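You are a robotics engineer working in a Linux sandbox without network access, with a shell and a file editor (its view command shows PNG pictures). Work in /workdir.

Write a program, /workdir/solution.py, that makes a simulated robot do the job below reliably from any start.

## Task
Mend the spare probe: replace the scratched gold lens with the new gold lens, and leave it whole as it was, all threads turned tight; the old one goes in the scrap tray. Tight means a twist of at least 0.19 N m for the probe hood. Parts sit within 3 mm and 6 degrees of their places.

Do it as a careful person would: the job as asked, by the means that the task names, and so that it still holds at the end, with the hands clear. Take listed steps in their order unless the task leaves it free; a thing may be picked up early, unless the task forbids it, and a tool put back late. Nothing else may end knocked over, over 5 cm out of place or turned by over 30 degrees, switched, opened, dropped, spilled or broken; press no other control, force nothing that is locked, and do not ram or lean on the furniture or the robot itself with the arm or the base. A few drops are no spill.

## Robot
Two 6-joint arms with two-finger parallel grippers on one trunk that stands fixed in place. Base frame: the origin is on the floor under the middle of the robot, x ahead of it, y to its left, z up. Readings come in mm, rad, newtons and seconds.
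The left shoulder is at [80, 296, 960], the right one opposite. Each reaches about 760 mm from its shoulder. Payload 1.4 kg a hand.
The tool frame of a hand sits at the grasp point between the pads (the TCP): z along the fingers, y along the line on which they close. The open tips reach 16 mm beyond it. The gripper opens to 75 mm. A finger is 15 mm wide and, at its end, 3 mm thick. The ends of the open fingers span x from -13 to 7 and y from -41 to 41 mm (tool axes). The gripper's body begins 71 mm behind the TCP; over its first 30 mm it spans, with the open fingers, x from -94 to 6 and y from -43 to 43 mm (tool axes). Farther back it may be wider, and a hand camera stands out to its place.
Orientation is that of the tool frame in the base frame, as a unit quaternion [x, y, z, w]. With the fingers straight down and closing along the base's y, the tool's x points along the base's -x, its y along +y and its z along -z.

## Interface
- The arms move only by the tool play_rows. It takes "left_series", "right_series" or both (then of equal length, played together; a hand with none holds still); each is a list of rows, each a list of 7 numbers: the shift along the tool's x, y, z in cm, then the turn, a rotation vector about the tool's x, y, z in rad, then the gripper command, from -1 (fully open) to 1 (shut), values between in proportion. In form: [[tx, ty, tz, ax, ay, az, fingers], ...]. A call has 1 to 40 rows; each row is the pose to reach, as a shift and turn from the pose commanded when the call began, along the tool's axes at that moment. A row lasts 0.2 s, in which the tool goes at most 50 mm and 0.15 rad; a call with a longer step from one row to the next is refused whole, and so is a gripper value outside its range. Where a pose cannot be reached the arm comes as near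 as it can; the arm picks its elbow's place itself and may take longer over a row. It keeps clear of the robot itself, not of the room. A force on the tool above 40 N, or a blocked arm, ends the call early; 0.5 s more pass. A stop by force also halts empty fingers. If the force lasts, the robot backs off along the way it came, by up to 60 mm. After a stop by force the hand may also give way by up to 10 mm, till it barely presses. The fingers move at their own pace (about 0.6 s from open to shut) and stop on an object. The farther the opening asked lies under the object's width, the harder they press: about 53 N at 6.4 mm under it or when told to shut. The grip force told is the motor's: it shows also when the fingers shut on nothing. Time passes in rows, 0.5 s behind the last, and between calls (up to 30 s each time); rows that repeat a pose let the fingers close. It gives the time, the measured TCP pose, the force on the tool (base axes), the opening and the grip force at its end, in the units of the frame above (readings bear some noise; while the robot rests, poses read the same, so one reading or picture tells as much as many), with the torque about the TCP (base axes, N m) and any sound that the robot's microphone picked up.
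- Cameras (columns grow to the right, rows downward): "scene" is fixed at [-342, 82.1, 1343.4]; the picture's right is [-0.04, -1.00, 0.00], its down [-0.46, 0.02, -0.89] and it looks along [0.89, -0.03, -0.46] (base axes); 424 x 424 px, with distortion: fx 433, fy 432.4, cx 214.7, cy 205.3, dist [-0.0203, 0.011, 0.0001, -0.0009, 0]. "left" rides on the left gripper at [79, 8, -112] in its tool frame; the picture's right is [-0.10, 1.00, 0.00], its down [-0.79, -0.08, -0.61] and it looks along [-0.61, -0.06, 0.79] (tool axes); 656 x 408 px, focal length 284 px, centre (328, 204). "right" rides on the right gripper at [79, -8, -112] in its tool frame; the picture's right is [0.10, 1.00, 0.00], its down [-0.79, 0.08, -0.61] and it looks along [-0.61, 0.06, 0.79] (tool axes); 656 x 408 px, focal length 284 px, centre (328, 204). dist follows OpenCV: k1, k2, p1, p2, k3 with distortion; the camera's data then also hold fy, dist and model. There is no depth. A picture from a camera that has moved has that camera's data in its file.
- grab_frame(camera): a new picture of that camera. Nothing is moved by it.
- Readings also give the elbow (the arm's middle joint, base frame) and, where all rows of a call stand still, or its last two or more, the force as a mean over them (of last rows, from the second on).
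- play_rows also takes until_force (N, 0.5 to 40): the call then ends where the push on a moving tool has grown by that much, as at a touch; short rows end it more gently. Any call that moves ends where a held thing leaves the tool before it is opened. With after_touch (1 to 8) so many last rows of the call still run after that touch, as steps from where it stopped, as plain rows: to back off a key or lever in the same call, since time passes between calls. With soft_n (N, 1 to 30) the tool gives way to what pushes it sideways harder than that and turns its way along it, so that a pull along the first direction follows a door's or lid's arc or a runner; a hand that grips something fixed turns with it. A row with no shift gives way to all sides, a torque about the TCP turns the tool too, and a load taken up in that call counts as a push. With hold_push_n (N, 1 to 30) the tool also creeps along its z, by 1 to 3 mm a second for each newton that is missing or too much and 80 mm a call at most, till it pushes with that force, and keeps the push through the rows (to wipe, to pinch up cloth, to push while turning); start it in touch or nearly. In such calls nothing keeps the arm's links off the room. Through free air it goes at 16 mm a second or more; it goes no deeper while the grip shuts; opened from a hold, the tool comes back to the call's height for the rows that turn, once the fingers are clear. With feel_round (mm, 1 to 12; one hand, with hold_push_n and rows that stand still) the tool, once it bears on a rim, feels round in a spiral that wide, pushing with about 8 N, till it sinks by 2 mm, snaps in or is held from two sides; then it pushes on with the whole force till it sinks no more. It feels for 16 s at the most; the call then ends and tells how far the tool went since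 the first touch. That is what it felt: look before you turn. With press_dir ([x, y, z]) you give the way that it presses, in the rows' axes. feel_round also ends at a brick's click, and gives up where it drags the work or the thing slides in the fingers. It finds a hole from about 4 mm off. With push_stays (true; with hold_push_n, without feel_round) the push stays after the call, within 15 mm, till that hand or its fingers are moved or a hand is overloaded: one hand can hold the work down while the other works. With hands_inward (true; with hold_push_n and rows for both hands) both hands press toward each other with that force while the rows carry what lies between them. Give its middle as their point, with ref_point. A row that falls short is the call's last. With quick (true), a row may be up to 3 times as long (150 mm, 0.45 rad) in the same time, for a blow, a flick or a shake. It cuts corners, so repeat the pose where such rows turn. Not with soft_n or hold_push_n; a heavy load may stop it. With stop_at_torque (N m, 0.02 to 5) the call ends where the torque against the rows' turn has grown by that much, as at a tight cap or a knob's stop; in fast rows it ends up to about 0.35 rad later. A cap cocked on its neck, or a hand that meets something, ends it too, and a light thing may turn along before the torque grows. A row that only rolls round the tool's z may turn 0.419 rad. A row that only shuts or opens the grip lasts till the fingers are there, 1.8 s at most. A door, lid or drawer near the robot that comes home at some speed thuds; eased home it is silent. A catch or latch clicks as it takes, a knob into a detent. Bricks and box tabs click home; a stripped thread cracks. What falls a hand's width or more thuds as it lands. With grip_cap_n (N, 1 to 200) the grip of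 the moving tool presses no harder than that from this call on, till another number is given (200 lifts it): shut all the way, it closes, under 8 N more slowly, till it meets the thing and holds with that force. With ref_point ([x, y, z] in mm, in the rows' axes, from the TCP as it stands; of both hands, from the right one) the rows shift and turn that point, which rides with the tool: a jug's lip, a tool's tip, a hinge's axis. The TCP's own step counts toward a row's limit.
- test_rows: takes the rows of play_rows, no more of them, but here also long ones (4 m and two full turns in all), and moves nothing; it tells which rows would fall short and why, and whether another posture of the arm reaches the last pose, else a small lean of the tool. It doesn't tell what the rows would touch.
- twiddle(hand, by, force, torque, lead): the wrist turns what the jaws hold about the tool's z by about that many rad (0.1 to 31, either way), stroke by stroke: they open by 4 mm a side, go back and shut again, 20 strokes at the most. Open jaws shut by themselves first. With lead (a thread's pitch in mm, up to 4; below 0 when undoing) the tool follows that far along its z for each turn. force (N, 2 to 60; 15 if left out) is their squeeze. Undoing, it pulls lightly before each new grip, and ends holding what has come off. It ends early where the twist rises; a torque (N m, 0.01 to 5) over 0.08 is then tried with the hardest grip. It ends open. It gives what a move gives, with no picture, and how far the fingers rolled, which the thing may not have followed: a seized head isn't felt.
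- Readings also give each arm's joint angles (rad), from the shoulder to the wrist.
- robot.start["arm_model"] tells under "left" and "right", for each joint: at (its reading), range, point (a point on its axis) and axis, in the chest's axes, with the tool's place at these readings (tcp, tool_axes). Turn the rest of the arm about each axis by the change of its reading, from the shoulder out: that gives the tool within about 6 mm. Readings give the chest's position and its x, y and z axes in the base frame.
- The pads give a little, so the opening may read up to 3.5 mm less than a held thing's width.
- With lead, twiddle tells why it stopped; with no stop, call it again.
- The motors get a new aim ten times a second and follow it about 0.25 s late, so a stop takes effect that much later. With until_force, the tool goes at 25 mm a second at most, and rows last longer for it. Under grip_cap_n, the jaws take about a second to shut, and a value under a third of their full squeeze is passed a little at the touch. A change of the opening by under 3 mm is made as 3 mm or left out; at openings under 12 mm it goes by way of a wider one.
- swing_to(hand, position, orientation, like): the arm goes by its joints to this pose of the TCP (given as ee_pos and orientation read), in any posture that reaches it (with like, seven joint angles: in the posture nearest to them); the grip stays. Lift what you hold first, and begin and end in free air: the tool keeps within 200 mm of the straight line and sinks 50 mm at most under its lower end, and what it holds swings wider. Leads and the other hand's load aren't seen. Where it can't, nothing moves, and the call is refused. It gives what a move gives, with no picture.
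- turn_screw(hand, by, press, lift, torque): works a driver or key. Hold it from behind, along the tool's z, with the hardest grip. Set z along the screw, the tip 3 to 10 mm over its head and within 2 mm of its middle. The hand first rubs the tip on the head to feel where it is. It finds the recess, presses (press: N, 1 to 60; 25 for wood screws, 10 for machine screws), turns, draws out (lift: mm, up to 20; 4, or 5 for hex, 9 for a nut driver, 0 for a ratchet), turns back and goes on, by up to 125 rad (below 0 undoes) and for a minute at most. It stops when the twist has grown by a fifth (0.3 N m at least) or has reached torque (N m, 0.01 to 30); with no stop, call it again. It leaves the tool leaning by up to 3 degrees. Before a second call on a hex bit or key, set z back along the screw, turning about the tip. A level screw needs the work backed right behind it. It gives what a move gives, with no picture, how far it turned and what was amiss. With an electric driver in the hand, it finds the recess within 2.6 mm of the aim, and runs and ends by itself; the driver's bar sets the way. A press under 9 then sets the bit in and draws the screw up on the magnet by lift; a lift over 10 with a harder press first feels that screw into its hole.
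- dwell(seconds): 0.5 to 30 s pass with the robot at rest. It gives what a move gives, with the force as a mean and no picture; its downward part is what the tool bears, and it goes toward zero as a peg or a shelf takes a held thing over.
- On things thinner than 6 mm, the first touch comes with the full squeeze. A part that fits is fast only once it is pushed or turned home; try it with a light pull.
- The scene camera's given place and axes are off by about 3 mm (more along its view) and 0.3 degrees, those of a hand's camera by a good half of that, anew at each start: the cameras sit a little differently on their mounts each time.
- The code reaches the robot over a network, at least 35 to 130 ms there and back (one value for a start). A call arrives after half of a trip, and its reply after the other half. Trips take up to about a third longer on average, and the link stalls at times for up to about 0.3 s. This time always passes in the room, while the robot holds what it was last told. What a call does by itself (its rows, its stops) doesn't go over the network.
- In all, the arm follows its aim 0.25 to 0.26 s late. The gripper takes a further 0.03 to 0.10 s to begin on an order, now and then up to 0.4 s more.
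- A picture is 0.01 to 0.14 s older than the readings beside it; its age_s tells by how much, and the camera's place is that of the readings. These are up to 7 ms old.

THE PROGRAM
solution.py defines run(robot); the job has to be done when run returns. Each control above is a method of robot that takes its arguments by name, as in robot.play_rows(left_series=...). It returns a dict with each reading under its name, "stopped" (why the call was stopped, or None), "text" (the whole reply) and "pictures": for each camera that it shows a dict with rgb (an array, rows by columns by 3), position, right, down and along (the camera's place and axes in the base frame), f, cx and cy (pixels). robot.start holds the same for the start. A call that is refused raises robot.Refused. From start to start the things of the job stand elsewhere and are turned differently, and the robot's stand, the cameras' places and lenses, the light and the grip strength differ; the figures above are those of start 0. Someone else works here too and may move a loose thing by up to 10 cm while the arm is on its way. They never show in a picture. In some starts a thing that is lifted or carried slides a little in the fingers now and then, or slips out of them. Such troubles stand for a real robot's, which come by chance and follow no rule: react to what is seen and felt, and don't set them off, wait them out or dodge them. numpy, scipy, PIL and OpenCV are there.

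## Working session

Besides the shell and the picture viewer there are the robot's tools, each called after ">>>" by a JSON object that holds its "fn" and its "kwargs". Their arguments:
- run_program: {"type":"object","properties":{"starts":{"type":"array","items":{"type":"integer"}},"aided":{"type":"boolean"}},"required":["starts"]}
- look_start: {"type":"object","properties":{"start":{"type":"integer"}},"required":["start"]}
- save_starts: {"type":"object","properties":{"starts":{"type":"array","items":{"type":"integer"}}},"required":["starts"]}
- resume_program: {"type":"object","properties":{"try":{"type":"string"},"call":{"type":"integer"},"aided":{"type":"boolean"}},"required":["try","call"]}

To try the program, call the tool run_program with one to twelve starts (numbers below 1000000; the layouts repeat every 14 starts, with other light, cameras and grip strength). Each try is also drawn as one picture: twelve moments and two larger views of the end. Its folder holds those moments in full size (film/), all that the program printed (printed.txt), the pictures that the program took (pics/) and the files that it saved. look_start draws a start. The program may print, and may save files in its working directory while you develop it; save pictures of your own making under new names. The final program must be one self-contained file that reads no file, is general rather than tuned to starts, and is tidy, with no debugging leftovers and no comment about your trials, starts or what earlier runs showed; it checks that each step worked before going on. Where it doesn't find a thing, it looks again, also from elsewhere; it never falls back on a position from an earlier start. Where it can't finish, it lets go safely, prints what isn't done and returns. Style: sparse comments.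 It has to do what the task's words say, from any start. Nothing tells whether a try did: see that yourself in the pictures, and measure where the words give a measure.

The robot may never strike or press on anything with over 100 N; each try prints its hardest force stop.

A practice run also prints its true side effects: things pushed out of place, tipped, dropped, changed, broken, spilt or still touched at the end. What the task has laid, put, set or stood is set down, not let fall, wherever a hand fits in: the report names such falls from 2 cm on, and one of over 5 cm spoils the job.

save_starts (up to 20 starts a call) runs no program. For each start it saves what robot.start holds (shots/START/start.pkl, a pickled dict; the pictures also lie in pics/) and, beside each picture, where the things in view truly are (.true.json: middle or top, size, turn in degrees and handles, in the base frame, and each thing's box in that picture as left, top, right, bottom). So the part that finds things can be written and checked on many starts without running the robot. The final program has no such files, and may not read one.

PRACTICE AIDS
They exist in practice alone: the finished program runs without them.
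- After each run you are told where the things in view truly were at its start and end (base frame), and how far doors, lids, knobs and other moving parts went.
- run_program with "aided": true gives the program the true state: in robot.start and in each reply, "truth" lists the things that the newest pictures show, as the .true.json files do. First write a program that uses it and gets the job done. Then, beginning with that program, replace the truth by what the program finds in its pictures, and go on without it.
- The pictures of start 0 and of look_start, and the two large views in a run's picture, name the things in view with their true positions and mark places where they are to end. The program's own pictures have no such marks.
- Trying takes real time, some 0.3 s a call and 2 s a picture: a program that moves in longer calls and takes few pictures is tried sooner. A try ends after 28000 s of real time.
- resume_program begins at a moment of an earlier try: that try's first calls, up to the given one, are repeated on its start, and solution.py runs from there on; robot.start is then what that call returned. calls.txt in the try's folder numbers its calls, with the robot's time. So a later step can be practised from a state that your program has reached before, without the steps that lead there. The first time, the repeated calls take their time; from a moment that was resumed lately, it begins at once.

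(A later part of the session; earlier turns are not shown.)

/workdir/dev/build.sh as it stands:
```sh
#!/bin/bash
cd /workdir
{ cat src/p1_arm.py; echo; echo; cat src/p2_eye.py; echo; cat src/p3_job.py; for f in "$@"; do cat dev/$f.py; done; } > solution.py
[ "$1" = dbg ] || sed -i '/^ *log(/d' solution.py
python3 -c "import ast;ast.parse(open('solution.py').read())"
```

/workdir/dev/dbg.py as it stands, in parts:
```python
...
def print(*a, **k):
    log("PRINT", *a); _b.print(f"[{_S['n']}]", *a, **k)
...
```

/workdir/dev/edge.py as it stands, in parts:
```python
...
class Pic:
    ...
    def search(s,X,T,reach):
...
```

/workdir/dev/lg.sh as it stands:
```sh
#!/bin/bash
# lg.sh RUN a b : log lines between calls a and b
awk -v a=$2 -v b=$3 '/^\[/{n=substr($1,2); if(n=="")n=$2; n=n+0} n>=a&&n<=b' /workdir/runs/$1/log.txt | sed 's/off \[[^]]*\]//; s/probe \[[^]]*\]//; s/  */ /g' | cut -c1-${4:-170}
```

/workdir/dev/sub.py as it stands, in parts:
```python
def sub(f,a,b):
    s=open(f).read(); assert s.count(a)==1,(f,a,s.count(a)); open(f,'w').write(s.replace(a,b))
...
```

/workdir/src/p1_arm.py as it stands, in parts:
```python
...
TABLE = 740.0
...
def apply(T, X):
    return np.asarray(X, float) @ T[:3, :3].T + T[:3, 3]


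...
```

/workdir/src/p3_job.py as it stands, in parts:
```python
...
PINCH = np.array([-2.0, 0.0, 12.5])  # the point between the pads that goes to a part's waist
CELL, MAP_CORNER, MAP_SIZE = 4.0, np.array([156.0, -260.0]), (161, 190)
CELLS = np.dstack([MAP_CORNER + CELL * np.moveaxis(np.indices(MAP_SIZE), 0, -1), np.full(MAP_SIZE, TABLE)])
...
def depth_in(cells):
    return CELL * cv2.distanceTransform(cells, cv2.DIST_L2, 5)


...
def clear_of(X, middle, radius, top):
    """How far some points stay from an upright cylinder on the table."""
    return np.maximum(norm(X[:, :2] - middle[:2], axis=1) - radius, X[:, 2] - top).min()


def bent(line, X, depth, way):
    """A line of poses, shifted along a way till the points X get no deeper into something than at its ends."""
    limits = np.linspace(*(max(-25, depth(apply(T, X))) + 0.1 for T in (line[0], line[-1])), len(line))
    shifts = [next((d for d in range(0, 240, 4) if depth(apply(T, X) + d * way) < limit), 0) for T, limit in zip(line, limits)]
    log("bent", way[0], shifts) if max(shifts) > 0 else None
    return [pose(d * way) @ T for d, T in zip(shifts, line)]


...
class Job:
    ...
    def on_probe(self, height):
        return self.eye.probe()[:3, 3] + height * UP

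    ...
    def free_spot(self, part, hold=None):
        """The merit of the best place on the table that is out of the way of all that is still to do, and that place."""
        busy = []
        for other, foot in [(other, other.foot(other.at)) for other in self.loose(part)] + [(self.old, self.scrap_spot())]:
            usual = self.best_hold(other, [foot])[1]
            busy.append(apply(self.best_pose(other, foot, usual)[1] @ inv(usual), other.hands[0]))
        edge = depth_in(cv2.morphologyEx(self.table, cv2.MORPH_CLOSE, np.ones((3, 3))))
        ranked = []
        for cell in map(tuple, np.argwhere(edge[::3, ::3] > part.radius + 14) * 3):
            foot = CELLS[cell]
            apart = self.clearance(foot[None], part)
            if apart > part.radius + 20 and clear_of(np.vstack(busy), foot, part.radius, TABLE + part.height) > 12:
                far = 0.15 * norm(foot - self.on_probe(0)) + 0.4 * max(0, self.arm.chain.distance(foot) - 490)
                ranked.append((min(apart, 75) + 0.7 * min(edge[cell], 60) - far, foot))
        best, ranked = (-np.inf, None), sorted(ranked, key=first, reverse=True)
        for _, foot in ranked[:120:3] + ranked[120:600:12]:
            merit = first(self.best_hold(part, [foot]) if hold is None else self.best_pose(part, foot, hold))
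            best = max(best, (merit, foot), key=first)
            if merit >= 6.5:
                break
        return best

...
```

View /workdir/view/m.png

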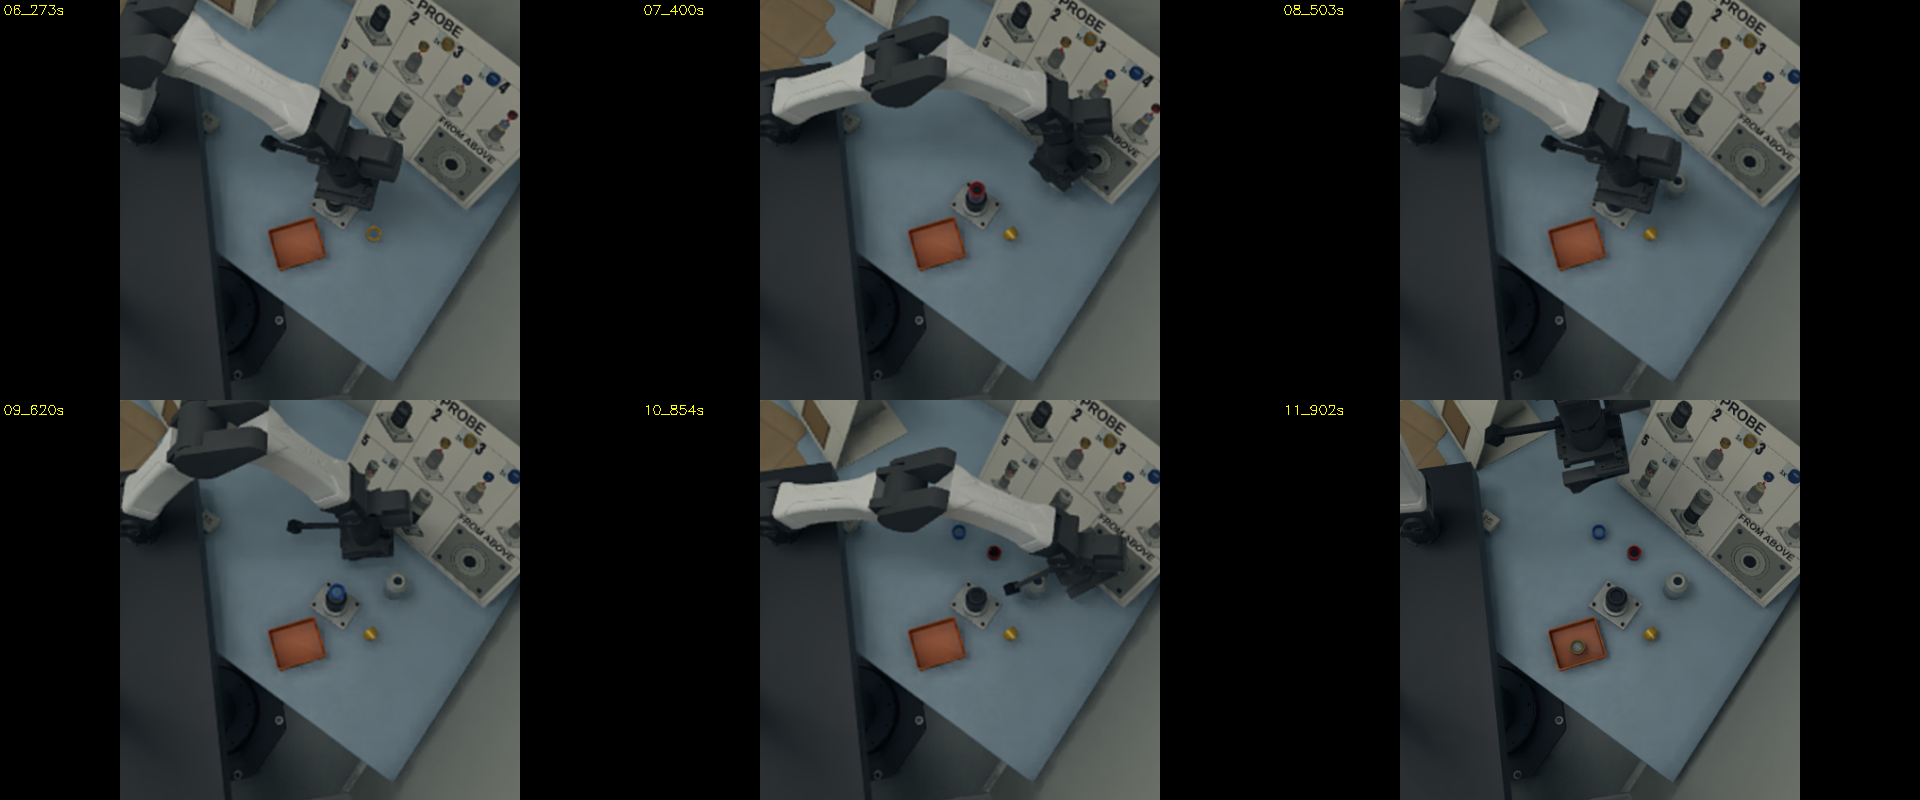

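```bash
cd /workdir; dev/lg.sh 050_start332 120 400 130 | grep -v "perch\|^ T \|look " | head -90
```

```text
[ 133 300.5] DROP hood [ -7.9 -8. 198.6]
[ 135 303.7] PRINT Mishap: DEV drop.
[ 135 303.7] >> let_go
[ 138 308.1] >> locate hood [449.5 115.7 919.2]
[ 139 308.1] sits hood 0.36 [-0.7 1.6 -2.3] [-2.3 -1.6] None
[ 139 308.1] cands hood [629.8 118.7 740. ] [808.5 44.8 740. ]
[ 142 313.3] cands hood [793.8 62. 740. ]
[ 142 313.3] identified hood [629.8 118.7 740. ] None
[ 143 314.6] identified hood [808.5 44.8 740. ] None
[ 146 320.9] sits hood 0.0 [-0.9 2.5 -9.8] [2.1 2.6] None
[ 146 320.9] cands hood [620.9 142.9 740. ] [434.1 433.9 740. ]
[ 149 327.1] cands hood
[ 149 327.1] identified hood [620.9 142.9 740. ] None
[ 150 328.2] bent -1.0 [0, 8, 12, 24, 28, 28, 36, 40, 44, 44, 44, 48, 48, 48, 40, 36, 28, 16, 8, 0, 0, 0, 0, 0]
[ 152 333.9] cands hood [410.4 433.7 740. ]
[ 152 333.9] bent -1.0 [0, 0, 0, 0, 4, 8, 8, 8, 0, 0, 0, 0, 0, 0]
[ 154 337.7] cands hood [450.9 438.6 740. ]
[ 154 337.7] bent -1.0 [0, 0, 0, 0, 0, 0, 0, 4, 4, 12, 12, 12, 8, 4, 0, 0, 0, 0, 0, 0, 0, 0, 0, 0, 0, 0, 0, 0]
[ 156 344.4] cands hood [ 465.2 -160.8 740. ]
[ 156 344.4] evidence -10.47 [475.1 408. 758.5] [ 0.6 -0.8 0. ]
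[ 156 344.4] evidence -9.09 [471. 466.7 748. ] [ 0.2 0.4 -0.9]
[ 156 344.4] identified hood [434.1 433.9 740. ] None
[ 156 344.4] bent -1.0 [0, 0, 8, 8, 8, 0, 0, 0, 0, 0, 0, 0, 0, 0, 0, 0, 0, 0, 0, 0, 0, 0, 0, 0, 0]
[ 158 361.1] sits hood 0.47 [ 0.6 -0. 4.2] [2.1 1.8] None
[ 158 361.1] cands hood
[ 160 364.4] sits hood 0.0 [-2. -0.3 -9.8] [-1.2 3.9] None
[ 160 364.4] cands hood
[ 162 368.1] sits hood 0.35 [-2.1 -0.6 -6.5] [1.6 3.7] None
[ 162 368.1] cands hood [625.5 115.3 740. ]
[ 165 373.2] cands hood [787.5 59.7 740. ]
[ 165 373.2] identified hood [625.5 115.3 740. ] None
[ 167 380.2] sits hood 0.0 [ -2. 1.1 -10.5] [-2.2 4.2] None
[ 167 380.2] cands hood [153.1 93.6 740. ]
[ 169 384.1] STOP play_rows None | t: 384.1 left_ee_pos: [176.3, 64.9, 883.8] left_orientation: [0.523, 0.848, -0.047, 0.068] left
[ 170 384.1] cands hood
[ 170 384.1] bent 1.0 [0, 8, 12, 16, 20, 20, 20, 20, 20, 16, 12, 4, 0]
[ 171 385.2] STOP play_rows None | t: 385.2 left_ee_pos: [176.8, 64.4, 883.7] left_orientation: [0.524, 0.848, -0.048, 0.069] left
[ 172 385.2] cands hood
[ 172 385.2] bent 1.0 [0, 0, 0, 0, 0, 0, 0, 0, 0, 0, 0, 0, 4, 0]
[ 173 386.9] STOP play_rows None | t: 386.9 left_ee_pos: [173.1, 69.0, 875.4] left_orientation: [0.581, 0.81, -0.043, 0.067] left_
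[ 174 386.9] cands hood
[ 174 386.9] identified hood [153.1 93.6 740. ] None
[ 176 390.9] sits hood 0.0 [ -3.2 -1.7 -11.5] [0.7 0.6] None
[ 176 390.9] cands hood
[ 176 390.9] bent 1.0 [0, 8, 12, 12, 12, 12, 8, 12, 12, 8, 4, 0, 0, 0]
[ 178 394.8] sits hood 0.4 [ 0.8 -1.5 3.7] [2.6 1.4] None
[ 178 394.8] cands hood [617.7 114.6 740. ] [435. 427.9 740. ] [221.4 337.8 740. ]
[ 181 401.6] cands hood [408.5 430.2 740. ]
[ 183 404.8] cands hood [432.3 419.7 740. ] [454.1 388.9 740. ]
[ 185 410.8] cands hood
[ 185 410.8] evidence -16.64 [408. 414.4 800.8] [0. 0. 1.]
[ 185 410.8] evidence -15.72 [436.2 429.5 750.6] [-0.3 -0. -1. ]
[ 185 410.8] identified hood [435. 427.9 740. ] None
[ 187 427.5] STOP play_rows None | t: 427.5 left_ee_pos: [244.8, 338.7, 877.2] left_orientation: [-0.079, 0.993, -0.008, 0.085] le
[ 188 427.5] cands hood [212.2 351.9 740. ] [305.2 143.1 740. ] [477. 363.6 740. ] [451.7 88. 740. ] [573.7 152.6 740. ]
[ 188 427.5] bent 1.0 [0, 8, 12, 16, 20, 20, 20, 16, 16, 12, 4, 0, 0, 0]
[ 190 431.5] cands hood [218.6 342.6 740. ] [416.4 425.5 740. ]
[ 190 431.5] bent 1.0 [0, 4, 12, 24, 32, 44, 52, 60, 64, 68, 72, 72, 72, 68, 64, 64, 60, 56, 52, 44, 36, 28, 16, 0]
[ 192 437.4] cands hood [216.8 360.3 740. ] [161.8 156.1 740. ] [405.7 442.2 740. ] [448.6 415.1 740. ]
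[ 192 437.4] evidence -7.3 [201.4 363.5 765.4] [-0.7 0.7 0. ]
[ 192 437.4] evidence 5.3 [230.7 348.5 791.8] [0.7 0.6 0.4]
[ 192 437.4] identified hood [221.4 337.8 740. ] None
[ 192 437.4] bent 1.0 [0, 12, 20, 28, 32, 36, 40, 44, 44, 44, 40, 44, 44, 40, 40, 36, 28, 20, 12, 4, 0, 0, 0, 0, 0, 0]
[ 194 458.5] sits hood 0.37 [-2.2 -0.4 -5.3] [-0.8 -4.4] None
[ 194 458.5] cands hood [620.4 119.8 740. ] [217.3 338.3 740. ]
[ 195 459.6] bent 1.0 [0, 0, 0, 0, 0, 0, 0, 0, 0, 0, 0, 0, 0, 4, 4, 0]
[ 196 463.6] STOP play_rows None | t: 463.6 left_ee_pos: [233.5, 334.4, 886.5] left_orientation: [-0.172, 0.983, 0.001, 0.068] lef
[ 197 463.6] cands hood [211.3 348.6 740. ] [305.7 134.7 740. ] [451.1 402.6 740. ] [460.5 78.8 740. ] [593.9 138.3 740. ]
[ 197 463.6] bent 1.0 [0, 8, 8, 12, 12, 12, 8, 8, 4, 0, 0, 0]
[ 199 467.2] cands hood [218.1 341.9 740. ] [416.1 423.1 740. ]
[ 199 467.2] bent 1.0 [0, 4, 16, 24, 36, 44, 52, 60, 64, 68, 72, 72, 72, 68, 64, 64, 60, 56, 52, 44, 36, 24, 16, 0]
[ 201 473.1] cands hood [215.1 360.1 740. ] [160.6 157.2 740. ] [405.9 441.4 740. ] [446.3 414.7 740. ]
[ 201 473.1] evidence -13.23 [239.9 368.9 751.2] [0.7 0.7 0. ]
[ 201 473.1] evidence 12.45 [229.5 348.6 791.4] [0.7 0.6 0.4]
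[ 201 473.1] identified hood [217.3 338.3 740. ] None
[ 203 491.6] sits hood 0.0 [ 0. 2.6 -9.7] [1.7 2.7] None
[ 203 491.6] cands hood
[ 205 497.2] sits hood 0.0 [0. 0. 0.] [0. 0.] None
[ 205 497.2] cands hood [518.1 15.3 740. ] [748.5 27.7 740. ]
[ 208 502.9] cands hood
[ 210 506.2] cands hood [616.4 174.7 740. ] [524. 265.9 740. ]
[ 210 506.2] identified hood [518.1 15.3 740. ] None
[ 211 507.5] identified hood [748.5 27.7 740. ] None
[ 211 507.5] PRINT Mishap: the hood was not found.
[ 211 507.5] >> let_go
[ 214 512.3] >> locate hood [478.6 11.7 826.5]
[ 215 512.3] sits hood 0.29 [-0.6 0.4 -4.4] [ 0.3 -2.3] None
[ 215 512.3] cands hood
[ 219 521.1] sits hood 0.0 [-1.3 2.1 -9.5] [1.5 2.7] None
[ 219 521.1] cands hood [552.9 106.6 743. ] [620.7 151.3 740. ] [461.5 406.8 740. ] [432.3 431.2 740. ]
```

View /workdir/runs/050_start332/map.png

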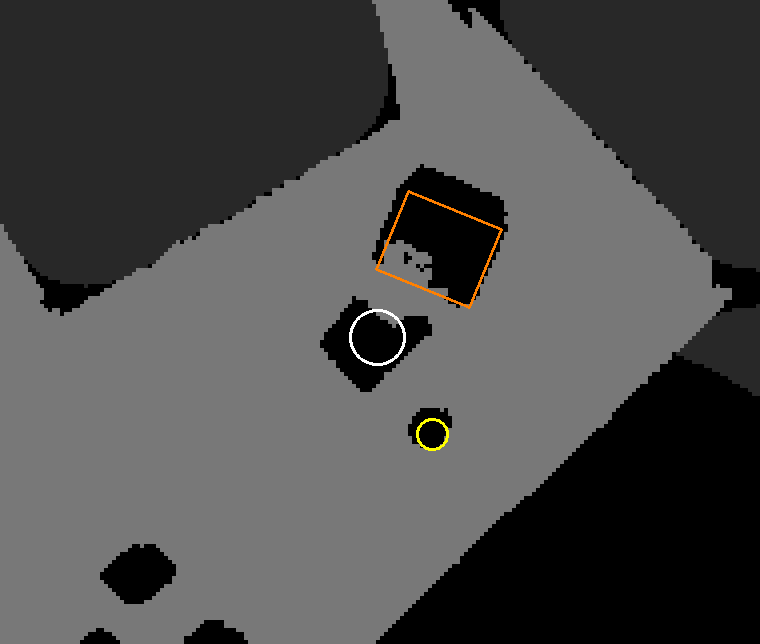

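```bash
cd /workdir; cp -r src src_ctx9a; cat dev/sub.py; python3 - <<'E'
exec(open('dev/sub.py').read())
sub(J,'np.array([156.0, -260.0]), (161, 190)','np.array([156.0, -260.0]), (161, 230)')
sub(J,'''    shifts = [next((d for d in range(0, 240, 4) if depth(apply(T, X) + d * way) < limit), 0) for T, limit in zip(line, limits)]
''','''    shifts = [min(range(0, 140, 4), key=lambda d: max(limit, depth(apply(T, X) + d * way))) for T, limit in zip(line, limits)]
''')
sub(J,'''            if apart > part.radius + 20 and clear_of(np.vstack(busy), foot, part.radius, TABLE + part.height) > 12:
''','''            if part.radius + 20 < apart < 200 and clear_of(np.vstack(busy), foot, part.radius, TABLE + part.height) > 12:
''')
E
dev/build.sh dbg; grep -n "apart" src/p3_job.py
```

```text
def sub(f,a,b):
    s=open(f).read(); assert s.count(a)==1,(f,a,s.count(a)); open(f,'w').write(s.replace(a,b))
J='/workdir/src/p3_job.py'; Y='/workdir/src/p2_eye.py'; A='/workdir/src/p1_arm.py'
440:        apart = np.abs(np.arange(n) - np.arange(n)[:, None]) * norm(d[:2]) / (n - 1)
443:            roof = (np.where(lift > 0, heights + lift, 0) - 1.2 * np.maximum(apart - 20, 0)).max(1)
527:            apart = self.clearance(foot[None], part)
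528:            if part.radius + 20 < apart < 200 and clear_of(np.vstack(busy), foot, part.radius, TABLE + part.height) > 12:
530:                ranked.append((min(apart, 75) + 0.7 * min(edge[cell], 60) - far, foot))
791:        raise Trouble("the rings on the probe cannot be told apart")
```

```bash
cd /workdir; python3 - <<'E'
exec(open('dev/sub.py').read())
sub(J,'''            if part.radius + 20 < apart < 200 and clear_of(''','''            if apart > part.radius + 20 and clear_of(''')
sub(J,'''        edge = depth_in(cv2.morphologyEx(self.table, cv2.MORPH_CLOSE, np.ones((3, 3))))
''','''        near = norm(CELLS - self.on_probe(0), axis=2) < 330
        edge = depth_in(cv2.morphologyEx(self.table, cv2.MORPH_CLOSE, np.ones((3, 3))) & near)
''')
E
dev/build.sh dbg; grep -h "\] spot " runs/04[0-9]*/log.txt | python3 -c "
import sys,re
import numpy as np
P=[]
for l in sys.stdin:
    m=re.search(r'array\(\[\s*([-\d.]+),\s*([-\d.]+)',l)
    if m: P.append((float(m[1]),float(m[2])))
P=np.array(P);print(len(P),P.min(0),P.max(0),np.percentile(P[:,1],[1,5,50,95,99]))
"
```

```text
191 [240. -68.] [564. 460.] [-68.  -2. 208. 328. 412.]
```

>>> {"fn": "run_program", "kwargs": {"starts": [340,341,342,343,344,345,346,347,348,349,350,351], "aided": true}}

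```text
start 340: the program ran to its end; ended at 1170 s after 655 calls; force stops 0; side effects: none; picture: runs/051_start340/film.png
truly, at the start (base frame, mm): gold lens middle [531.0, 37.0, 750.0], turned 145.0 degrees; red stop ring middle [477.0, 194.0, 849.0], turned -45.0 degrees; probe hood middle [477.0, 194.0, 837.0], turned -45.0 degrees; scrap tray top [619.0, 124.0, 743.0], turned -45.0 degrees; optical flat case middle [237.0, 421.0, 749.0], turned -47.0 degrees; brown mailer right inner wall middle [128.0, 451.0, 741.0], turned to 0.0 degrees (shut 90.0, open 0.0); scrap tray middle [619.0, 124.0, 752.0], turned -45.0 degrees; leaflet middle [631.0, 454.0, 873.0], turned -45.0 degrees; brown mailer right wall top middle [106.0, 474.0, 741.0], turned to 0.0 degrees (shut 90.0, open 0.0)
truly, at the end (base frame, mm): red stop ring middle [478.0, 195.0, 849.0], turned -44.0 degrees; probe hood middle [477.0, 194.0, 837.0], turned 126.0 degrees; scratched gold lens middle [620.0, 125.0, 754.0], turned -4.0 degrees; scrap tray top [619.0, 124.0, 743.0], turned -45.0 degrees; optical flat case middle [237.0, 421.0, 749.0], turned -47.0 degrees; leaflet middle [631.0, 454.0, 873.0], turned -45.0 degrees; brown mailer right inner wall middle [128.0, 451.0, 741.0], turned to 0.0 degrees (shut 90.0, open 0.0); scrap tray middle [619.0, 124.0, 752.0], turned -45.0 degrees; brown mailer right wall top middle [106.0, 474.0, 741.0], turned to 0.0 degrees (shut 90.0, open 0.0); brown mailer right outer wall middle [83.0, 497.0, 741.0], turned to -0.0 degrees (shut 90.0, open 0.0); brown mailer right back ear middle [135.0, 561.0, 741.0], turned to 0.0 degrees (shut 90.0, open 0.0)
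truly, parts that move: brown mailer right inner wall turns from 90 (shut) to 0 (open) degrees: 0 at the start, 0 to 0 on the way, 0 at the end; brown mailer right wall top turns from 90 (shut) to 0 (open) degrees: 0 at the start, 0 to 0 on the way, 0 at the end; brown mailer right outer wall turns from 90 (shut) to 0 (open) degrees: -0 at the start, -0 to -0 on the way, -0 at the end; brown mailer right back ear turns from 90 (shut) to 0 (open) degrees: 0 at the start, 0 to 0 on the way, 0 at the end; brown mailer right front ear turns from 90 (shut) to 0 (open) degrees: -0 at the start, -0 to -0 on the way, -0 at the end; brown mailer right lid wing turns from 90 (shut) to 0 (open) degrees: 0 at the start, 0 to 0 on the way, 0 at the end
[339] Mishap: the blue ring is not where it was.

start 341: the program ran to its end; ended at 1120 s after 613 calls; force stops 0; side effects: none; picture: runs/051_start341/film.png
truly, at the start (base frame, mm): gold lens middle [413.0, -30.0, 750.0], turned 18.0 degrees; red stop ring middle [477.0, 124.0, 849.0], turned -45.0 degrees; probe hood middle [477.0, 124.0, 837.0], turned -45.0 degrees; scrap tray top [571.0, 61.0, 743.0], turned -84.0 degrees; optical flat case middle [237.0, 350.0, 749.0], turned -47.0 degrees; scrap tray middle [571.0, 61.0, 752.0], turned -84.0 degrees; leaflet middle [671.0, 282.0, 873.0], turned -58.0 degrees
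truly, at the end (base frame, mm): red stop ring middle [478.0, 123.0, 849.0], turned -45.0 degrees; probe hood middle [477.0, 124.0, 837.0], turned 142.0 degrees; scratched gold lens middle [573.0, 58.0, 754.0], turned -93.0 degrees; scrap tray top [572.0, 61.0, 743.0], turned -84.0 degrees; optical flat case middle [237.0, 350.0, 749.0], turned -47.0 degrees; scrap tray middle [572.0, 61.0, 752.0], turned -84.0 degrees; leaflet middle [671.0, 282.0, 873.0], turned -58.0 degrees
truly, parts that move: brown mailer right lid wing turns from 90 (shut) to 0 (open) degrees: 0 at the start, 0 to 0 on the way, 0 at the end

start 342: the program ran to its end; ended at 1110 s after 621 calls; force stops 0; side effects: none; picture: runs/051_start342/film.png
truly, at the start (base frame, mm): gold lens middle [563.0, 77.0, 750.0], turned -58.0 degrees; red stop ring middle [513.0, 159.0, 849.0], turned -45.0 degrees; probe hood middle [513.0, 159.0, 837.0], turned -45.0 degrees; scrap tray top [514.0, -56.0, 743.0], turned -112.0 degrees; scrap tray middle [514.0, -56.0, 752.0], turned -112.0 degrees; sphere case middle [202.0, 315.0, 752.0], turned -47.0 degrees; optical flat case middle [272.0, 385.0, 749.0], turned -47.0 degrees; brown mailer right inner wall middle [164.0, 416.0, 741.0], turned to 0.0 degrees (shut 90.0, open 0.0); leaflet middle [620.0, 306.0, 873.0], turned -47.0 degrees; brown mailer right wall top middle [141.0, 439.0, 741.0], turned to 0.0 degrees (shut 90.0, open 0.0); brown mailer right outer wall middle [118.0, 461.0, 741.0], turned to -0.0 degrees (shut 90.0, open 0.0); brown mailer right back ear middle [170.0, 525.0, 741.0], turned to 0.0 degrees (shut 90.0, open 0.0)
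truly, at the end (base frame, mm): red stop ring middle [513.0, 159.0, 849.0], turned -46.0 degrees; probe hood middle [513.0, 159.0, 837.0], turned 131.0 degrees; scratched gold lens middle [517.0, -58.0, 754.0], turned -51.0 degrees; scrap tray top [515.0, -56.0, 743.0], turned -112.0 degrees; scrap tray middle [515.0, -56.0, 752.0], turned -112.0 degrees; optical flat case middle [272.0, 385.0, 749.0], turned -47.0 degrees; sphere case middle [202.0, 315.0, 752.0], turned -47.0 degrees; leaflet middle [620.0, 306.0, 873.0], turned -47.0 degrees; brown mailer right inner wall middle [164.0, 416.0, 741.0], turned to 0.0 degrees (shut 90.0, open 0.0); brown mailer right wall top middle [141.0, 439.0, 741.0], turned to 0.0 degrees (shut 90.0, open 0.0); brown mailer right outer wall middle [118.0, 461.0, 741.0], turned to -0.0 degrees (shut 90.0, open 0.0); brown mailer right back ear middle [170.0, 525.0, 741.0], turned to 0.0 degrees (shut 90.0, open 0.0); brown mailer right lid wing middle [221.0, 592.0, 741.0], turned to 0.0 degrees (shut 90.0, open 0.0)
truly, parts that move: brown mailer right inner wall turns from 90 (shut) to 0 (open) degrees: 0 at the start, 0 to 0 on the way, 0 at the end; brown mailer right wall top turns from 90 (shut) to 0 (open) degrees: 0 at the start, 0 to 0 on the way, 0 at the end; brown mailer right outer wall turns from 90 (shut) to 0 (open) degrees: -0 at the start, -0 to -0 on the way, -0 at the end; brown mailer right back ear turns from 90 (shut) to 0 (open) degrees: 0 at the start, 0 to 0 on the way, 0 at the end; brown mailer right lid wing turns from 90 (shut) to 0 (open) degrees: 0 at the start, 0 to 0 on the way, 0 at the end

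start 343: the program ran to its end; ended at 1219 s after 671 calls; force stops 0; side effects: none; picture: runs/051_start343/film.png
truly, at the start (base frame, mm): gold lens middle [576.0, 11.0, 750.0], turned -172.0 degrees; probe hood middle [442.0, 159.0, 837.0], turned -45.0 degrees; scrap tray top [509.0, 81.0, 743.0], turned 147.0 degrees; leaflet middle [601.0, 392.0, 873.0], turned -46.0 degrees; scrap tray middle [509.0, 81.0, 752.0], turned 147.0 degrees; brown mailer right outer wall middle [48.0, 461.0, 741.0], turned to -0.0 degrees (shut 90.0, open 0.0); brown mailer right front ear middle [-16.0, 410.0, 741.0], turned to -0.0 degrees (shut 90.0, open 0.0)
truly, at the end (base frame, mm): red stop ring middle [442.0, 159.0, 849.0], turned -43.0 degrees; probe hood middle [442.0, 159.0, 837.0], turned 160.0 degrees; scratched gold lens middle [514.0, 80.0, 754.0], turned -64.0 degrees; scrap tray top [509.0, 81.0, 743.0], turned 147.0 degrees; leaflet middle [607.0, 419.0, 873.0], turned -53.0 degrees; scrap tray middle [509.0, 81.0, 752.0], turned 147.0 degrees; brown mailer right outer wall middle [48.0, 461.0, 741.0], turned to -0.0 degrees (shut 90.0, open 0.0)
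truly, parts that move: brown mailer right outer wall turns from 90 (shut) to 0 (open) degrees: -0 at the start, -0 to -0 on the way, -0 at the end; brown mailer right front ear turns from 90 (shut) to 0 (open) degrees: -0 at the start, -0 to -0 on the way, -0 at the end; brown mailer right lid wing turns from 90 (shut) to 0 (open) degrees: 0 at the start, 0 to 0 on the way, 0 at the end; brown mailer right back ear turns from 90 (shut) to 0 (open) degrees: 0 at the start, 0 to 0 on the way, 0 at the end; brown mailer tuck flap turns from 90 (shut) to 0 (open) degrees: -0 at the start, -0 to -0 on the way, -0 at the end; brown mailer lid turns from 90 (shut) to 0 (open) degrees: -0 at the start, -0 to -0 on the way, -0 at the end; brown mailer back wall turns from 90 (shut) to 0 (open) degrees: -0 at the start, -0 to -0 on the way, -0 at the end
[456] Mishap: the hood is not where it was.

start 344: the program ran to its end; ended at 1138 s after 654 calls; force stops 0; side effects: none; picture: runs/051_start344/film.png
truly, at the start (base frame, mm): gold lens middle [498.0, 64.0, 750.0], turned -98.0 degrees; red stop ring middle [407.0, 124.0, 849.0], turned -45.0 degrees; probe hood middle [407.0, 124.0, 837.0], turned -45.0 degrees; scrap tray top [384.0, -74.0, 743.0], turned -79.0 degrees; scrap tray middle [384.0, -74.0, 752.0], turned -79.0 degrees; leaflet middle [571.0, 369.0, 873.0], turned -47.0 degrees
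truly, at the end (base frame, mm): red stop ring middle [407.0, 124.0, 849.0], turned -44.0 degrees; probe hood middle [407.0, 124.0, 837.0], turned 138.0 degrees; scratched gold lens middle [387.0, -74.0, 754.0], turned -7.0 degrees; scrap tray top [384.0, -74.0, 743.0], turned -79.0 degrees; scrap tray middle [384.0, -74.0, 752.0], turned -79.0 degrees; leaflet middle [571.0, 369.0, 873.0], turned -47.0 degrees

start 345: the program ran to its end; ended at 1104 s after 620 calls; force stops 0; side effects: none; picture: runs/051_start345/film.png
truly, at the start (base frame, mm): gold lens middle [434.0, 3.0, 750.0], turned -13.0 degrees; red stop ring middle [442.0, 159.0, 849.0], turned -45.0 degrees; probe hood middle [442.0, 159.0, 837.0], turned -45.0 degrees; scrap tray top [547.0, 127.0, 743.0], turned 57.0 degrees; brown mailer right inner wall middle [93.0, 416.0, 741.0], turned to 0.0 degrees (shut 90.0, open 0.0); leaflet middle [605.0, 387.0, 873.0], turned -50.0 degrees; brown mailer right wall top middle [71.0, 439.0, 741.0], turned to 0.0 degrees (shut 90.0, open 0.0); scrap tray middle [547.0, 127.0, 752.0], turned 57.0 degrees; brown mailer right outer wall middle [48.0, 461.0, 741.0], turned to -0.0 degrees (shut 90.0, open 0.0); brown mailer right back ear middle [99.0, 525.0, 741.0], turned to 0.0 degrees (shut 90.0, open 0.0)
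truly, at the end (base frame, mm): red stop ring middle [442.0, 159.0, 849.0], turned -45.0 degrees; probe hood middle [442.0, 159.0, 837.0], turned 138.0 degrees; scratched gold lens middle [555.0, 124.0, 754.0], turned -59.0 degrees; scrap tray top [547.0, 127.0, 743.0], turned 57.0 degrees; leaflet middle [605.0, 387.0, 873.0], turned -50.0 degrees; scrap tray middle [547.0, 127.0, 752.0], turned 57.0 degrees; brown mailer right inner wall middle [93.0, 416.0, 741.0], turned to 0.0 degrees (shut 90.0, open 0.0); brown mailer right wall top middle [71.0, 439.0, 741.0], turned to 0.0 degrees (shut 90.0, open 0.0); brown mailer right back ear middle [99.0, 525.0, 741.0], turned to 0.0 degrees (shut 90.0, open 0.0); brown mailer right outer wall middle [48.0, 461.0, 741.0], turned to -0.0 degrees (shut 90.0, open 0.0)
truly, parts that move: brown mailer right inner wall turns from 90 (shut) to 0 (open) degrees: 0 at the start, 0 to 0 on the way, 0 at the end; brown mailer right wall top turns from 90 (shut) to 0 (open) degrees: 0 at the start, 0 to 0 on the way, 0 at the end; brown mailer right outer wall turns from 90 (shut) to 0 (open) degrees: -0 at the start, -0 to -0 on the way, -0 at the end; brown mailer right back ear turns from 90 (shut) to 0 (open) degrees: 0 at the start, 0 to 0 on the way, 0 at the end

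start 346: the program ran to its end; ended at 1121 s after 657 calls; force stops 0; side effects: none; picture: runs/051_start346/film.png
truly, at the start (base frame, mm): gold lens middle [383.0, 70.0, 750.0], turned -92.0 degrees; red stop ring middle [477.0, 124.0, 849.0], turned -45.0 degrees; probe hood middle [477.0, 124.0, 837.0], turned -45.0 degrees; scrap tray top [569.0, 61.0, 743.0], turned -113.0 degrees; optical flat case middle [237.0, 350.0, 749.0], turned -47.0 degrees; scrap tray middle [569.0, 61.0, 752.0], turned -113.0 degrees; leaflet middle [632.0, 331.0, 873.0], turned -56.0 degrees
truly, at the end (base frame, mm): red stop ring middle [477.0, 124.0, 849.0], turned -43.0 degrees; probe hood middle [477.0, 124.0, 837.0], turned 126.0 degrees; scratched gold lens middle [575.0, 56.0, 754.0], turned -47.0 degrees; scrap tray top [569.0, 61.0, 743.0], turned -113.0 degrees; leaflet middle [632.0, 331.0, 873.0], turned -56.0 degrees; scrap tray middle [569.0, 61.0, 752.0], turned -113.0 degrees

start 347: the program ran to its end; ended at 1169 s after 658 calls; force stops 0; side effects: none; picture: runs/051_start347/film.png
truly, at the start (base frame, mm): gold lens middle [497.0, 185.0, 750.0], turned -5.0 degrees; red stop ring middle [407.0, 124.0, 849.0], turned -45.0 degrees; probe hood middle [407.0, 124.0, 837.0], turned -45.0 degrees; scrap tray top [513.0, 72.0, 743.0], turned 128.0 degrees; optical flat case middle [166.0, 350.0, 749.0], turned -47.0 degrees; leaflet middle [548.0, 364.0, 873.0], turned -37.0 degrees; scrap tray middle [513.0, 72.0, 752.0], turned 128.0 degrees
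truly, at the end (base frame, mm): red stop ring middle [406.0, 124.0, 849.0], turned -44.0 degrees; probe hood middle [407.0, 124.0, 837.0], turned 135.0 degrees; scratched gold lens middle [516.0, 73.0, 754.0], turned 16.0 degrees; scrap tray top [513.0, 72.0, 743.0], turned 128.0 degrees; leaflet middle [548.0, 364.0, 873.0], turned -37.0 degrees; optical flat case middle [166.0, 350.0, 749.0], turned -47.0 degrees; scrap tray middle [513.0, 72.0, 752.0], turned 128.0 degrees

start 348: the program ran to its end; ended at 1112 s after 646 calls; force stops 0; side effects: none; picture: runs/051_start348/film.png
truly, at the start (base frame, mm): gold lens middle [471.0, 49.0, 750.0], turned -157.0 degrees; red stop ring middle [407.0, 124.0, 849.0], turned -45.0 degrees; probe hood middle [407.0, 124.0, 837.0], turned -45.0 degrees; scrap tray top [316.0, 54.0, 743.0], turned 8.0 degrees; optical flat case middle [166.0, 350.0, 749.0], turned -47.0 degrees; scrap tray middle [316.0, 54.0, 752.0], turned 8.0 degrees; leaflet middle [620.0, 294.0, 873.0], turned -52.0 degrees
truly, at the end (base frame, mm): red stop ring middle [407.0, 124.0, 849.0], turned -44.0 degrees; probe hood middle [407.0, 124.0, 837.0], turned 138.0 degrees; scratched gold lens middle [317.0, 52.0, 754.0], turned -107.0 degrees; scrap tray top [316.0, 54.0, 743.0], turned 8.0 degrees; leaflet middle [620.0, 294.0, 873.0], turned -52.0 degrees; optical flat case middle [166.0, 350.0, 749.0], turned -47.0 degrees; scrap tray middle [316.0, 54.0, 752.0], turned 8.0 degrees; brown mailer right lid wing middle [115.0, 556.0, 741.0], turned to 0.0 degrees (shut 90.0, open 0.0)
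truly, parts that move: brown mailer right lid wing turns from 90 (shut) to 0 (open) degrees: 0 at the start, 0 to 0 on the way, 0 at the end

start 349: the program ran to its end; ended at 1143 s after 651 calls; force stops 0; side effects: none; picture: runs/051_start349/film.png
truly, at the start (base frame, mm): gold lens middle [468.0, 166.0, 750.0], turned -168.0 degrees; probe hood middle [513.0, 89.0, 837.0], turned -45.0 degrees; scrap tray top [634.0, -20.0, 743.0], turned -91.0 degrees; optical flat case middle [272.0, 315.0, 749.0], turned -47.0 degrees; sphere case middle [201.0, 244.0, 752.0], turned -47.0 degrees; leaflet middle [611.0, 332.0, 873.0], turned -57.0 degrees
truly, at the end (base frame, mm): red stop ring middle [512.0, 89.0, 849.0], turned -43.0 degrees; probe hood middle [513.0, 89.0, 837.0], turned 139.0 degrees; scratched gold lens middle [632.0, -16.0, 754.0], turned -21.0 degrees; scrap tray top [634.0, -20.0, 743.0], turned -91.0 degrees; optical flat case middle [272.0, 315.0, 749.0], turned -47.0 degrees; leaflet middle [611.0, 332.0, 873.0], turned -57.0 degrees

start 350: the program ran to its end; ended at 1180 s after 653 calls; force stops 0; side effects: none; picture: runs/051_start350/film.png
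truly, at the start (base frame, mm): gold lens middle [500.0, -53.0, 750.0], turned 78.0 degrees; red stop ring middle [442.0, 159.0, 849.0], turned -45.0 degrees; probe hood middle [442.0, 159.0, 837.0], turned -45.0 degrees; scrap tray top [450.0, 34.0, 743.0], turned -38.0 degrees; leaflet middle [553.0, 325.0, 873.0], turned -47.0 degrees; optical flat case middle [202.0, 385.0, 749.0], turned -47.0 degrees; scrap tray middle [450.0, 34.0, 752.0], turned -38.0 degrees
truly, at the end (base frame, mm): red stop ring middle [443.0, 158.0, 849.0], turned -45.0 degrees; probe hood middle [442.0, 159.0, 837.0], turned 136.0 degrees; scratched gold lens middle [451.0, 29.0, 754.0], turned -61.0 degrees; scrap tray top [450.0, 34.0, 743.0], turned -38.0 degrees; leaflet middle [553.0, 325.0, 873.0], turned -47.0 degrees; optical flat case middle [202.0, 385.0, 749.0], turned -47.0 degrees; scrap tray middle [450.0, 34.0, 752.0], turned -38.0 degrees

start 351: the program ran to its end; ended at 1220 s after 689 calls; force stops 0; side effects: none; picture: runs/051_start351/film.png
truly, at the start (base frame, mm): gold lens middle [518.0, -39.0, 750.0], turned 105.0 degrees; probe hood middle [513.0, 159.0, 837.0], turned -45.0 degrees; scrap tray top [654.0, 88.0, 743.0], turned -45.0 degrees; brown mailer right back ear middle [170.0, 525.0, 741.0], turned to 0.0 degrees (shut 90.0, open 0.0); brown mailer right lid wing middle [221.0, 592.0, 741.0], turned to 0.0 degrees (shut 90.0, open 0.0); brown mailer right wall top middle [141.0, 439.0, 741.0], turned to 0.0 degrees (shut 90.0, open 0.0); brown mailer right inner wall middle [164.0, 416.0, 741.0], turned to 0.0 degrees (shut 90.0, open 0.0); brown mailer right outer wall middle [118.0, 461.0, 741.0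], turned to -0.0 degrees (shut 90.0, open 0.0); optical flat case middle [272.0, 385.0, 749.0], turned -47.0 degrees; brown mailer back wall middle [94.0, 603.0, 741.0], turned to -0.0 degrees (shut 90.0, open 0.0); brown mailer lid middle [152.0, 661.0, 741.0], turned to -0.0 degrees (shut 90.0, open 0.0); sphere case middle [202.0, 315.0, 752.0], turned -47.0 degrees; brown mailer middle [35.0, 544.0, 741.0], turned -45.0 degrees; brown mailer tuck flap middle [207.0, 716.0, 741.0], turned to -0.0 degrees (shut 90.0, open 0.0); brown mailer front wall middle [-23.0, 486.0, 741.0], turned to 0.0 degrees (shut 90.0, open 0.0); leaflet middle [308.0, 817.0, 873.0], turned -45.0 degrees
truly, at the end (base frame, mm): red stop ring middle [513.0, 158.0, 849.0], turned -29.0 degrees; probe hood middle [513.0, 159.0, 837.0], turned 115.0 degrees; scratched gold lens middle [651.0, 92.0, 754.0], turned -33.0 degrees; scrap tray top [655.0, 88.0, 743.0], turned -45.0 degrees; leaflet middle [710.0, 318.0, 873.0], turned -35.0 degrees; brown mailer right outer wall middle [118.0, 461.0, 741.0], turned to -0.0 degrees (shut 90.0, open 0.0); brown mailer right back ear middle [170.0, 525.0, 741.0], turned to 0.0 degrees (shut 90.0, open 0.0); brown mailer right lid wing middle [221.0, 592.0, 741.0], turned to 0.0 degrees (shut 90.0, open 0.0); scrap tray middle [655.0, 88.0, 752.0], turned -45.0 degrees
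truly, parts that move: brown mailer right back ear turns from 90 (shut) to 0 (open) degrees: 0 at the start, 0 to 0 on the way, 0 at the end; brown mailer right lid wing turns from 90 (shut) to 0 (open) degrees: 0 at the start, 0 to 0 on the way, 0 at the end; brown mailer right wall top turns from 90 (shut) to 0 (open) degrees: 0 at the start, 0 to 0 on the way, 0 at the end; brown mailer right inner wall turns from 90 (shut) to 0 (open) degrees: 0 at the start, 0 to 0 on the way, 0 at the end; brown mailer right outer wall turns from 90 (shut) to 0 (open) degrees: -0 at the start, -0 to -0 on the way, -0 at the end; brown mailer back wall turns from 90 (shut) to 0 (open) degrees: -0 at the start, -0 to -0 on the way, -0 at the end; brown mailer lid turns from 90 (shut) to 0 (open) degrees: -0 at the start, -0 to -0 on the way, -0 at the end; brown mailer tuck flap turns from 90 (shut) to 0 (open) degrees: -0 at the start, -0 to -0 on the way, -0 at the end
```

```bash
cd /workdir; dev/lg.sh 051_start343 445 520 150 | grep -v "perch\|line_up" | head -70; for s in $(seq 340 351); do echo -n "$s: "; grep -c "bent" runs/051_start$s/log.txt; done
```

```text
[ 447 764.1] lowered [ 2.4 -0.5 -1.1]
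[ 447 764.1] >> release
[ 451 768.1] look 61 ['0.84'] 
 T red stop ring: [441.0, 159.0, 849.0] z[839.0, 860.0] tilt 0 yaw -43.0
[ 451 768.1] sits red ring 0.91 [ 0.3 0.2 -0.7] [-1.2 -0.5] 0.61
[ 451 768.1] >> take hood [440. 156.8 808.6]
[ 451 768.1] pitch hood 12.0 16.0
[ 451 768.1] pitch hood 12.0 16.0
[ 456 776.0] look 62 [] 
 T probe hood: [287.0, 144.0, 772.0] z[740.0, 805.0] tilt 0 yaw 116.0
[ 456 776.0] refit hood 0.02 col [359.2 75.4 806.3] None
[ 456 776.0] PRINT Mishap: the hood is not where it was.
[ 456 776.0] >> let_go
[ 459 780.8] >> locate hood [359.2 75.4 806.3]
[ 460 780.8] look 63 ['0.89'] 
[ 460 780.8] sits hood 0.25 [-0.2 2.4 2.8] [ 0.6 -0.1] None
[ 460 780.8] cands hood [670.5 190.6 740. ]
[ 463 787.4] look 64 ['0.00'] 
[ 463 787.4] cands hood [642.3 184.5 740. ]
[ 463 787.4] evidence -29.0 [632.7 195.6 795.3] [0. 0. 1.]
[ 463 787.4] evidence -24.87 [657. 215.9 795.3] [0.6 0.6 0.6]
[ 463 787.4] identified hood [670.5 190.6 740. ] None
[ 466 799.4] look 65 ['0.86'] 
[ 466 799.4] sits hood 0.0 [-1.2 1.8 -8.8] [0.1 2.6] None
[ 466 799.4] cands hood [398.7 463.7 740. ] [482.7 654.1 740. ]
[ 469 804.5] look 66 ['0.00'] 
[ 469 804.5] cands hood [386. 456.8 740. ] [422.1 439.1 740. ]
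[ 471 807.5] look 67 ['0.00'] 
[ 471 807.5] cands hood [393.8 667.9 740. ]
[ 471 807.5] bent -1.0 [0, 0, 0, 0, 0, 0, 4, 12, 16, 16, 16, 8, 4, 8, 12, 0, 4, 0, 0, 0, 0, 0, 0, 0, 0, 0, 4, 4, 8, 4, 4, 0]
[ 473 815.0] look 68 ['0.75'] 
[ 473 815.0] cands hood [398.3 480.9 740. ] [474.1 204.5 740. ]
[ 473 815.0] evidence -42.95 [382. 441.6 798.6] [0. 0. 1.]
[ 473 815.0] evidence -30.16 [408. 480.7 759.5] [ 0. 0.8 -0.6]
[ 473 815.0] identified hood [398.7 463.7 740. ] None
[ 474 827.5] bent -1.0 [0, 4, 16, 20, 20, 12, 8, 0, 0, 0, 0, 4, 4, 12, 12, 8, 8, 8, 8, 8, 0, 0, 0, 0]
[ 476 833.2] look 69 ['0.00'] 
[ 476 833.2] cands hood
[ 476 833.2] identified hood [482.7 654.1 740. ] None
[ 476 833.2] bent -1.0 [0, 20, 32, 40, 56, 64, 72, 88, 88, 72, 56, 44, 36, 24, 16, 0, 0, 0, 0, 0, 0, 0, 0, 0, 0, 0, 0, 0, 0, 0, 0, 0, 0]
[ 478 841.1] look 70 ['0.89'] 
[ 478 841.1] sits hood 0.0 [-2.4 0.2 -8.5] [-0.2 2.4] None
[ 478 841.1] cands hood [292.8 134.6 740. ]
[ 481 845.8] look 71 ['0.88'] 
[ 481 845.8] cands hood [290.8 137.7 740. ]
[ 481 845.8] bent 1.0 [0, 0, 0, 0, 4, 4, 4, 4, 4, 4, 4, 4, 0, 0]
[ 483 849.7] look 72 ['0.77'] 
[ 483 849.7] cands hood [293.1 148.5 740. ] [307.1 -22.4 740. ] [368.5 631.1 740. ]
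[ 483 849.7] bent 1.0 [0, 4, 8, 8, 12, 12, 12, 12, 12, 12, 12, 8, 0, 0, 0, 0, 0, 0, 0, 0, 0, 0, 0, 0, 0]
[ 485 855.8] look 73 ['0.78'] 
[ 485 855.8] cands hood
[ 485 855.8] evidence 68.92 [285.5 142.1 804.9] [0. 0. 1.]
[ 485 855.8] identified hood [292.8 134.6 740. ] (array([285.5, 142.1, 804.9]), array([0., 0., 1.]))
[ 489 867.5] look 74 ['0.82'] 
[ 489 867.5] sits red ring 0.86 [ 0.6 -0.1 -0.8] [-0.8 0.1] 0.63
[ 491 871.9] look 75 ['0.87'] 
[ 491 871.9] sits red ring 0.91 [ 0.3 0.6 -0.6] [-0.4 -0.1] 0.61
[ 493 879.0] look 76 ['0.89'] 
[ 493 879.0] sits red ring 0.91 [-0.2 -0.5 -0.5] [ 0.4 -0.3] 0.74
[ 493 879.0] >> take hood [440.4 156.8 808.6]
[ 493 879.0] pitch hood 9.13 16.0
[ 493 879.0] pitch hood 9.13 16.0
[ 496 884.5] look 77 [] 
[ 496 884.5] refit hood 0.83 col [285.5 142.1 804.9] (array([285.6, 140.7, 805.7]), array([0., 0., 1.]))
[ 499 888.7] look 78 [] 
[ 499 888.7] refit hood 0.91 col [285.6 140.7 805.7] (array([285. , 139.9, 805.3]), array([0., 0., 1.]))
[ 504 895.2] look 79 [] 
[ 504 895.2] refit hood 0.86 col [285. 139.9 805.3] (array([285.7, 139.8, 805.3]), array([0., 0., 1.]))
[ 512 907.2] look 80 ['0.90', '0.90'] held [-153.6 -16.7 91.2] lean [ 0.4 -0.1] hold [-11.1 0.5 -20.1] 16.4 
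 T probe hood: [288.0, 144.0, 797.0] z[765.0, 829.0] tilt 0 yaw 116.0
340: 0
341: 0
342: 0
343: 5
344: 0
345: 0
346: 0
347: 0
348: 0
349: 0
350: 2
351: 0
```

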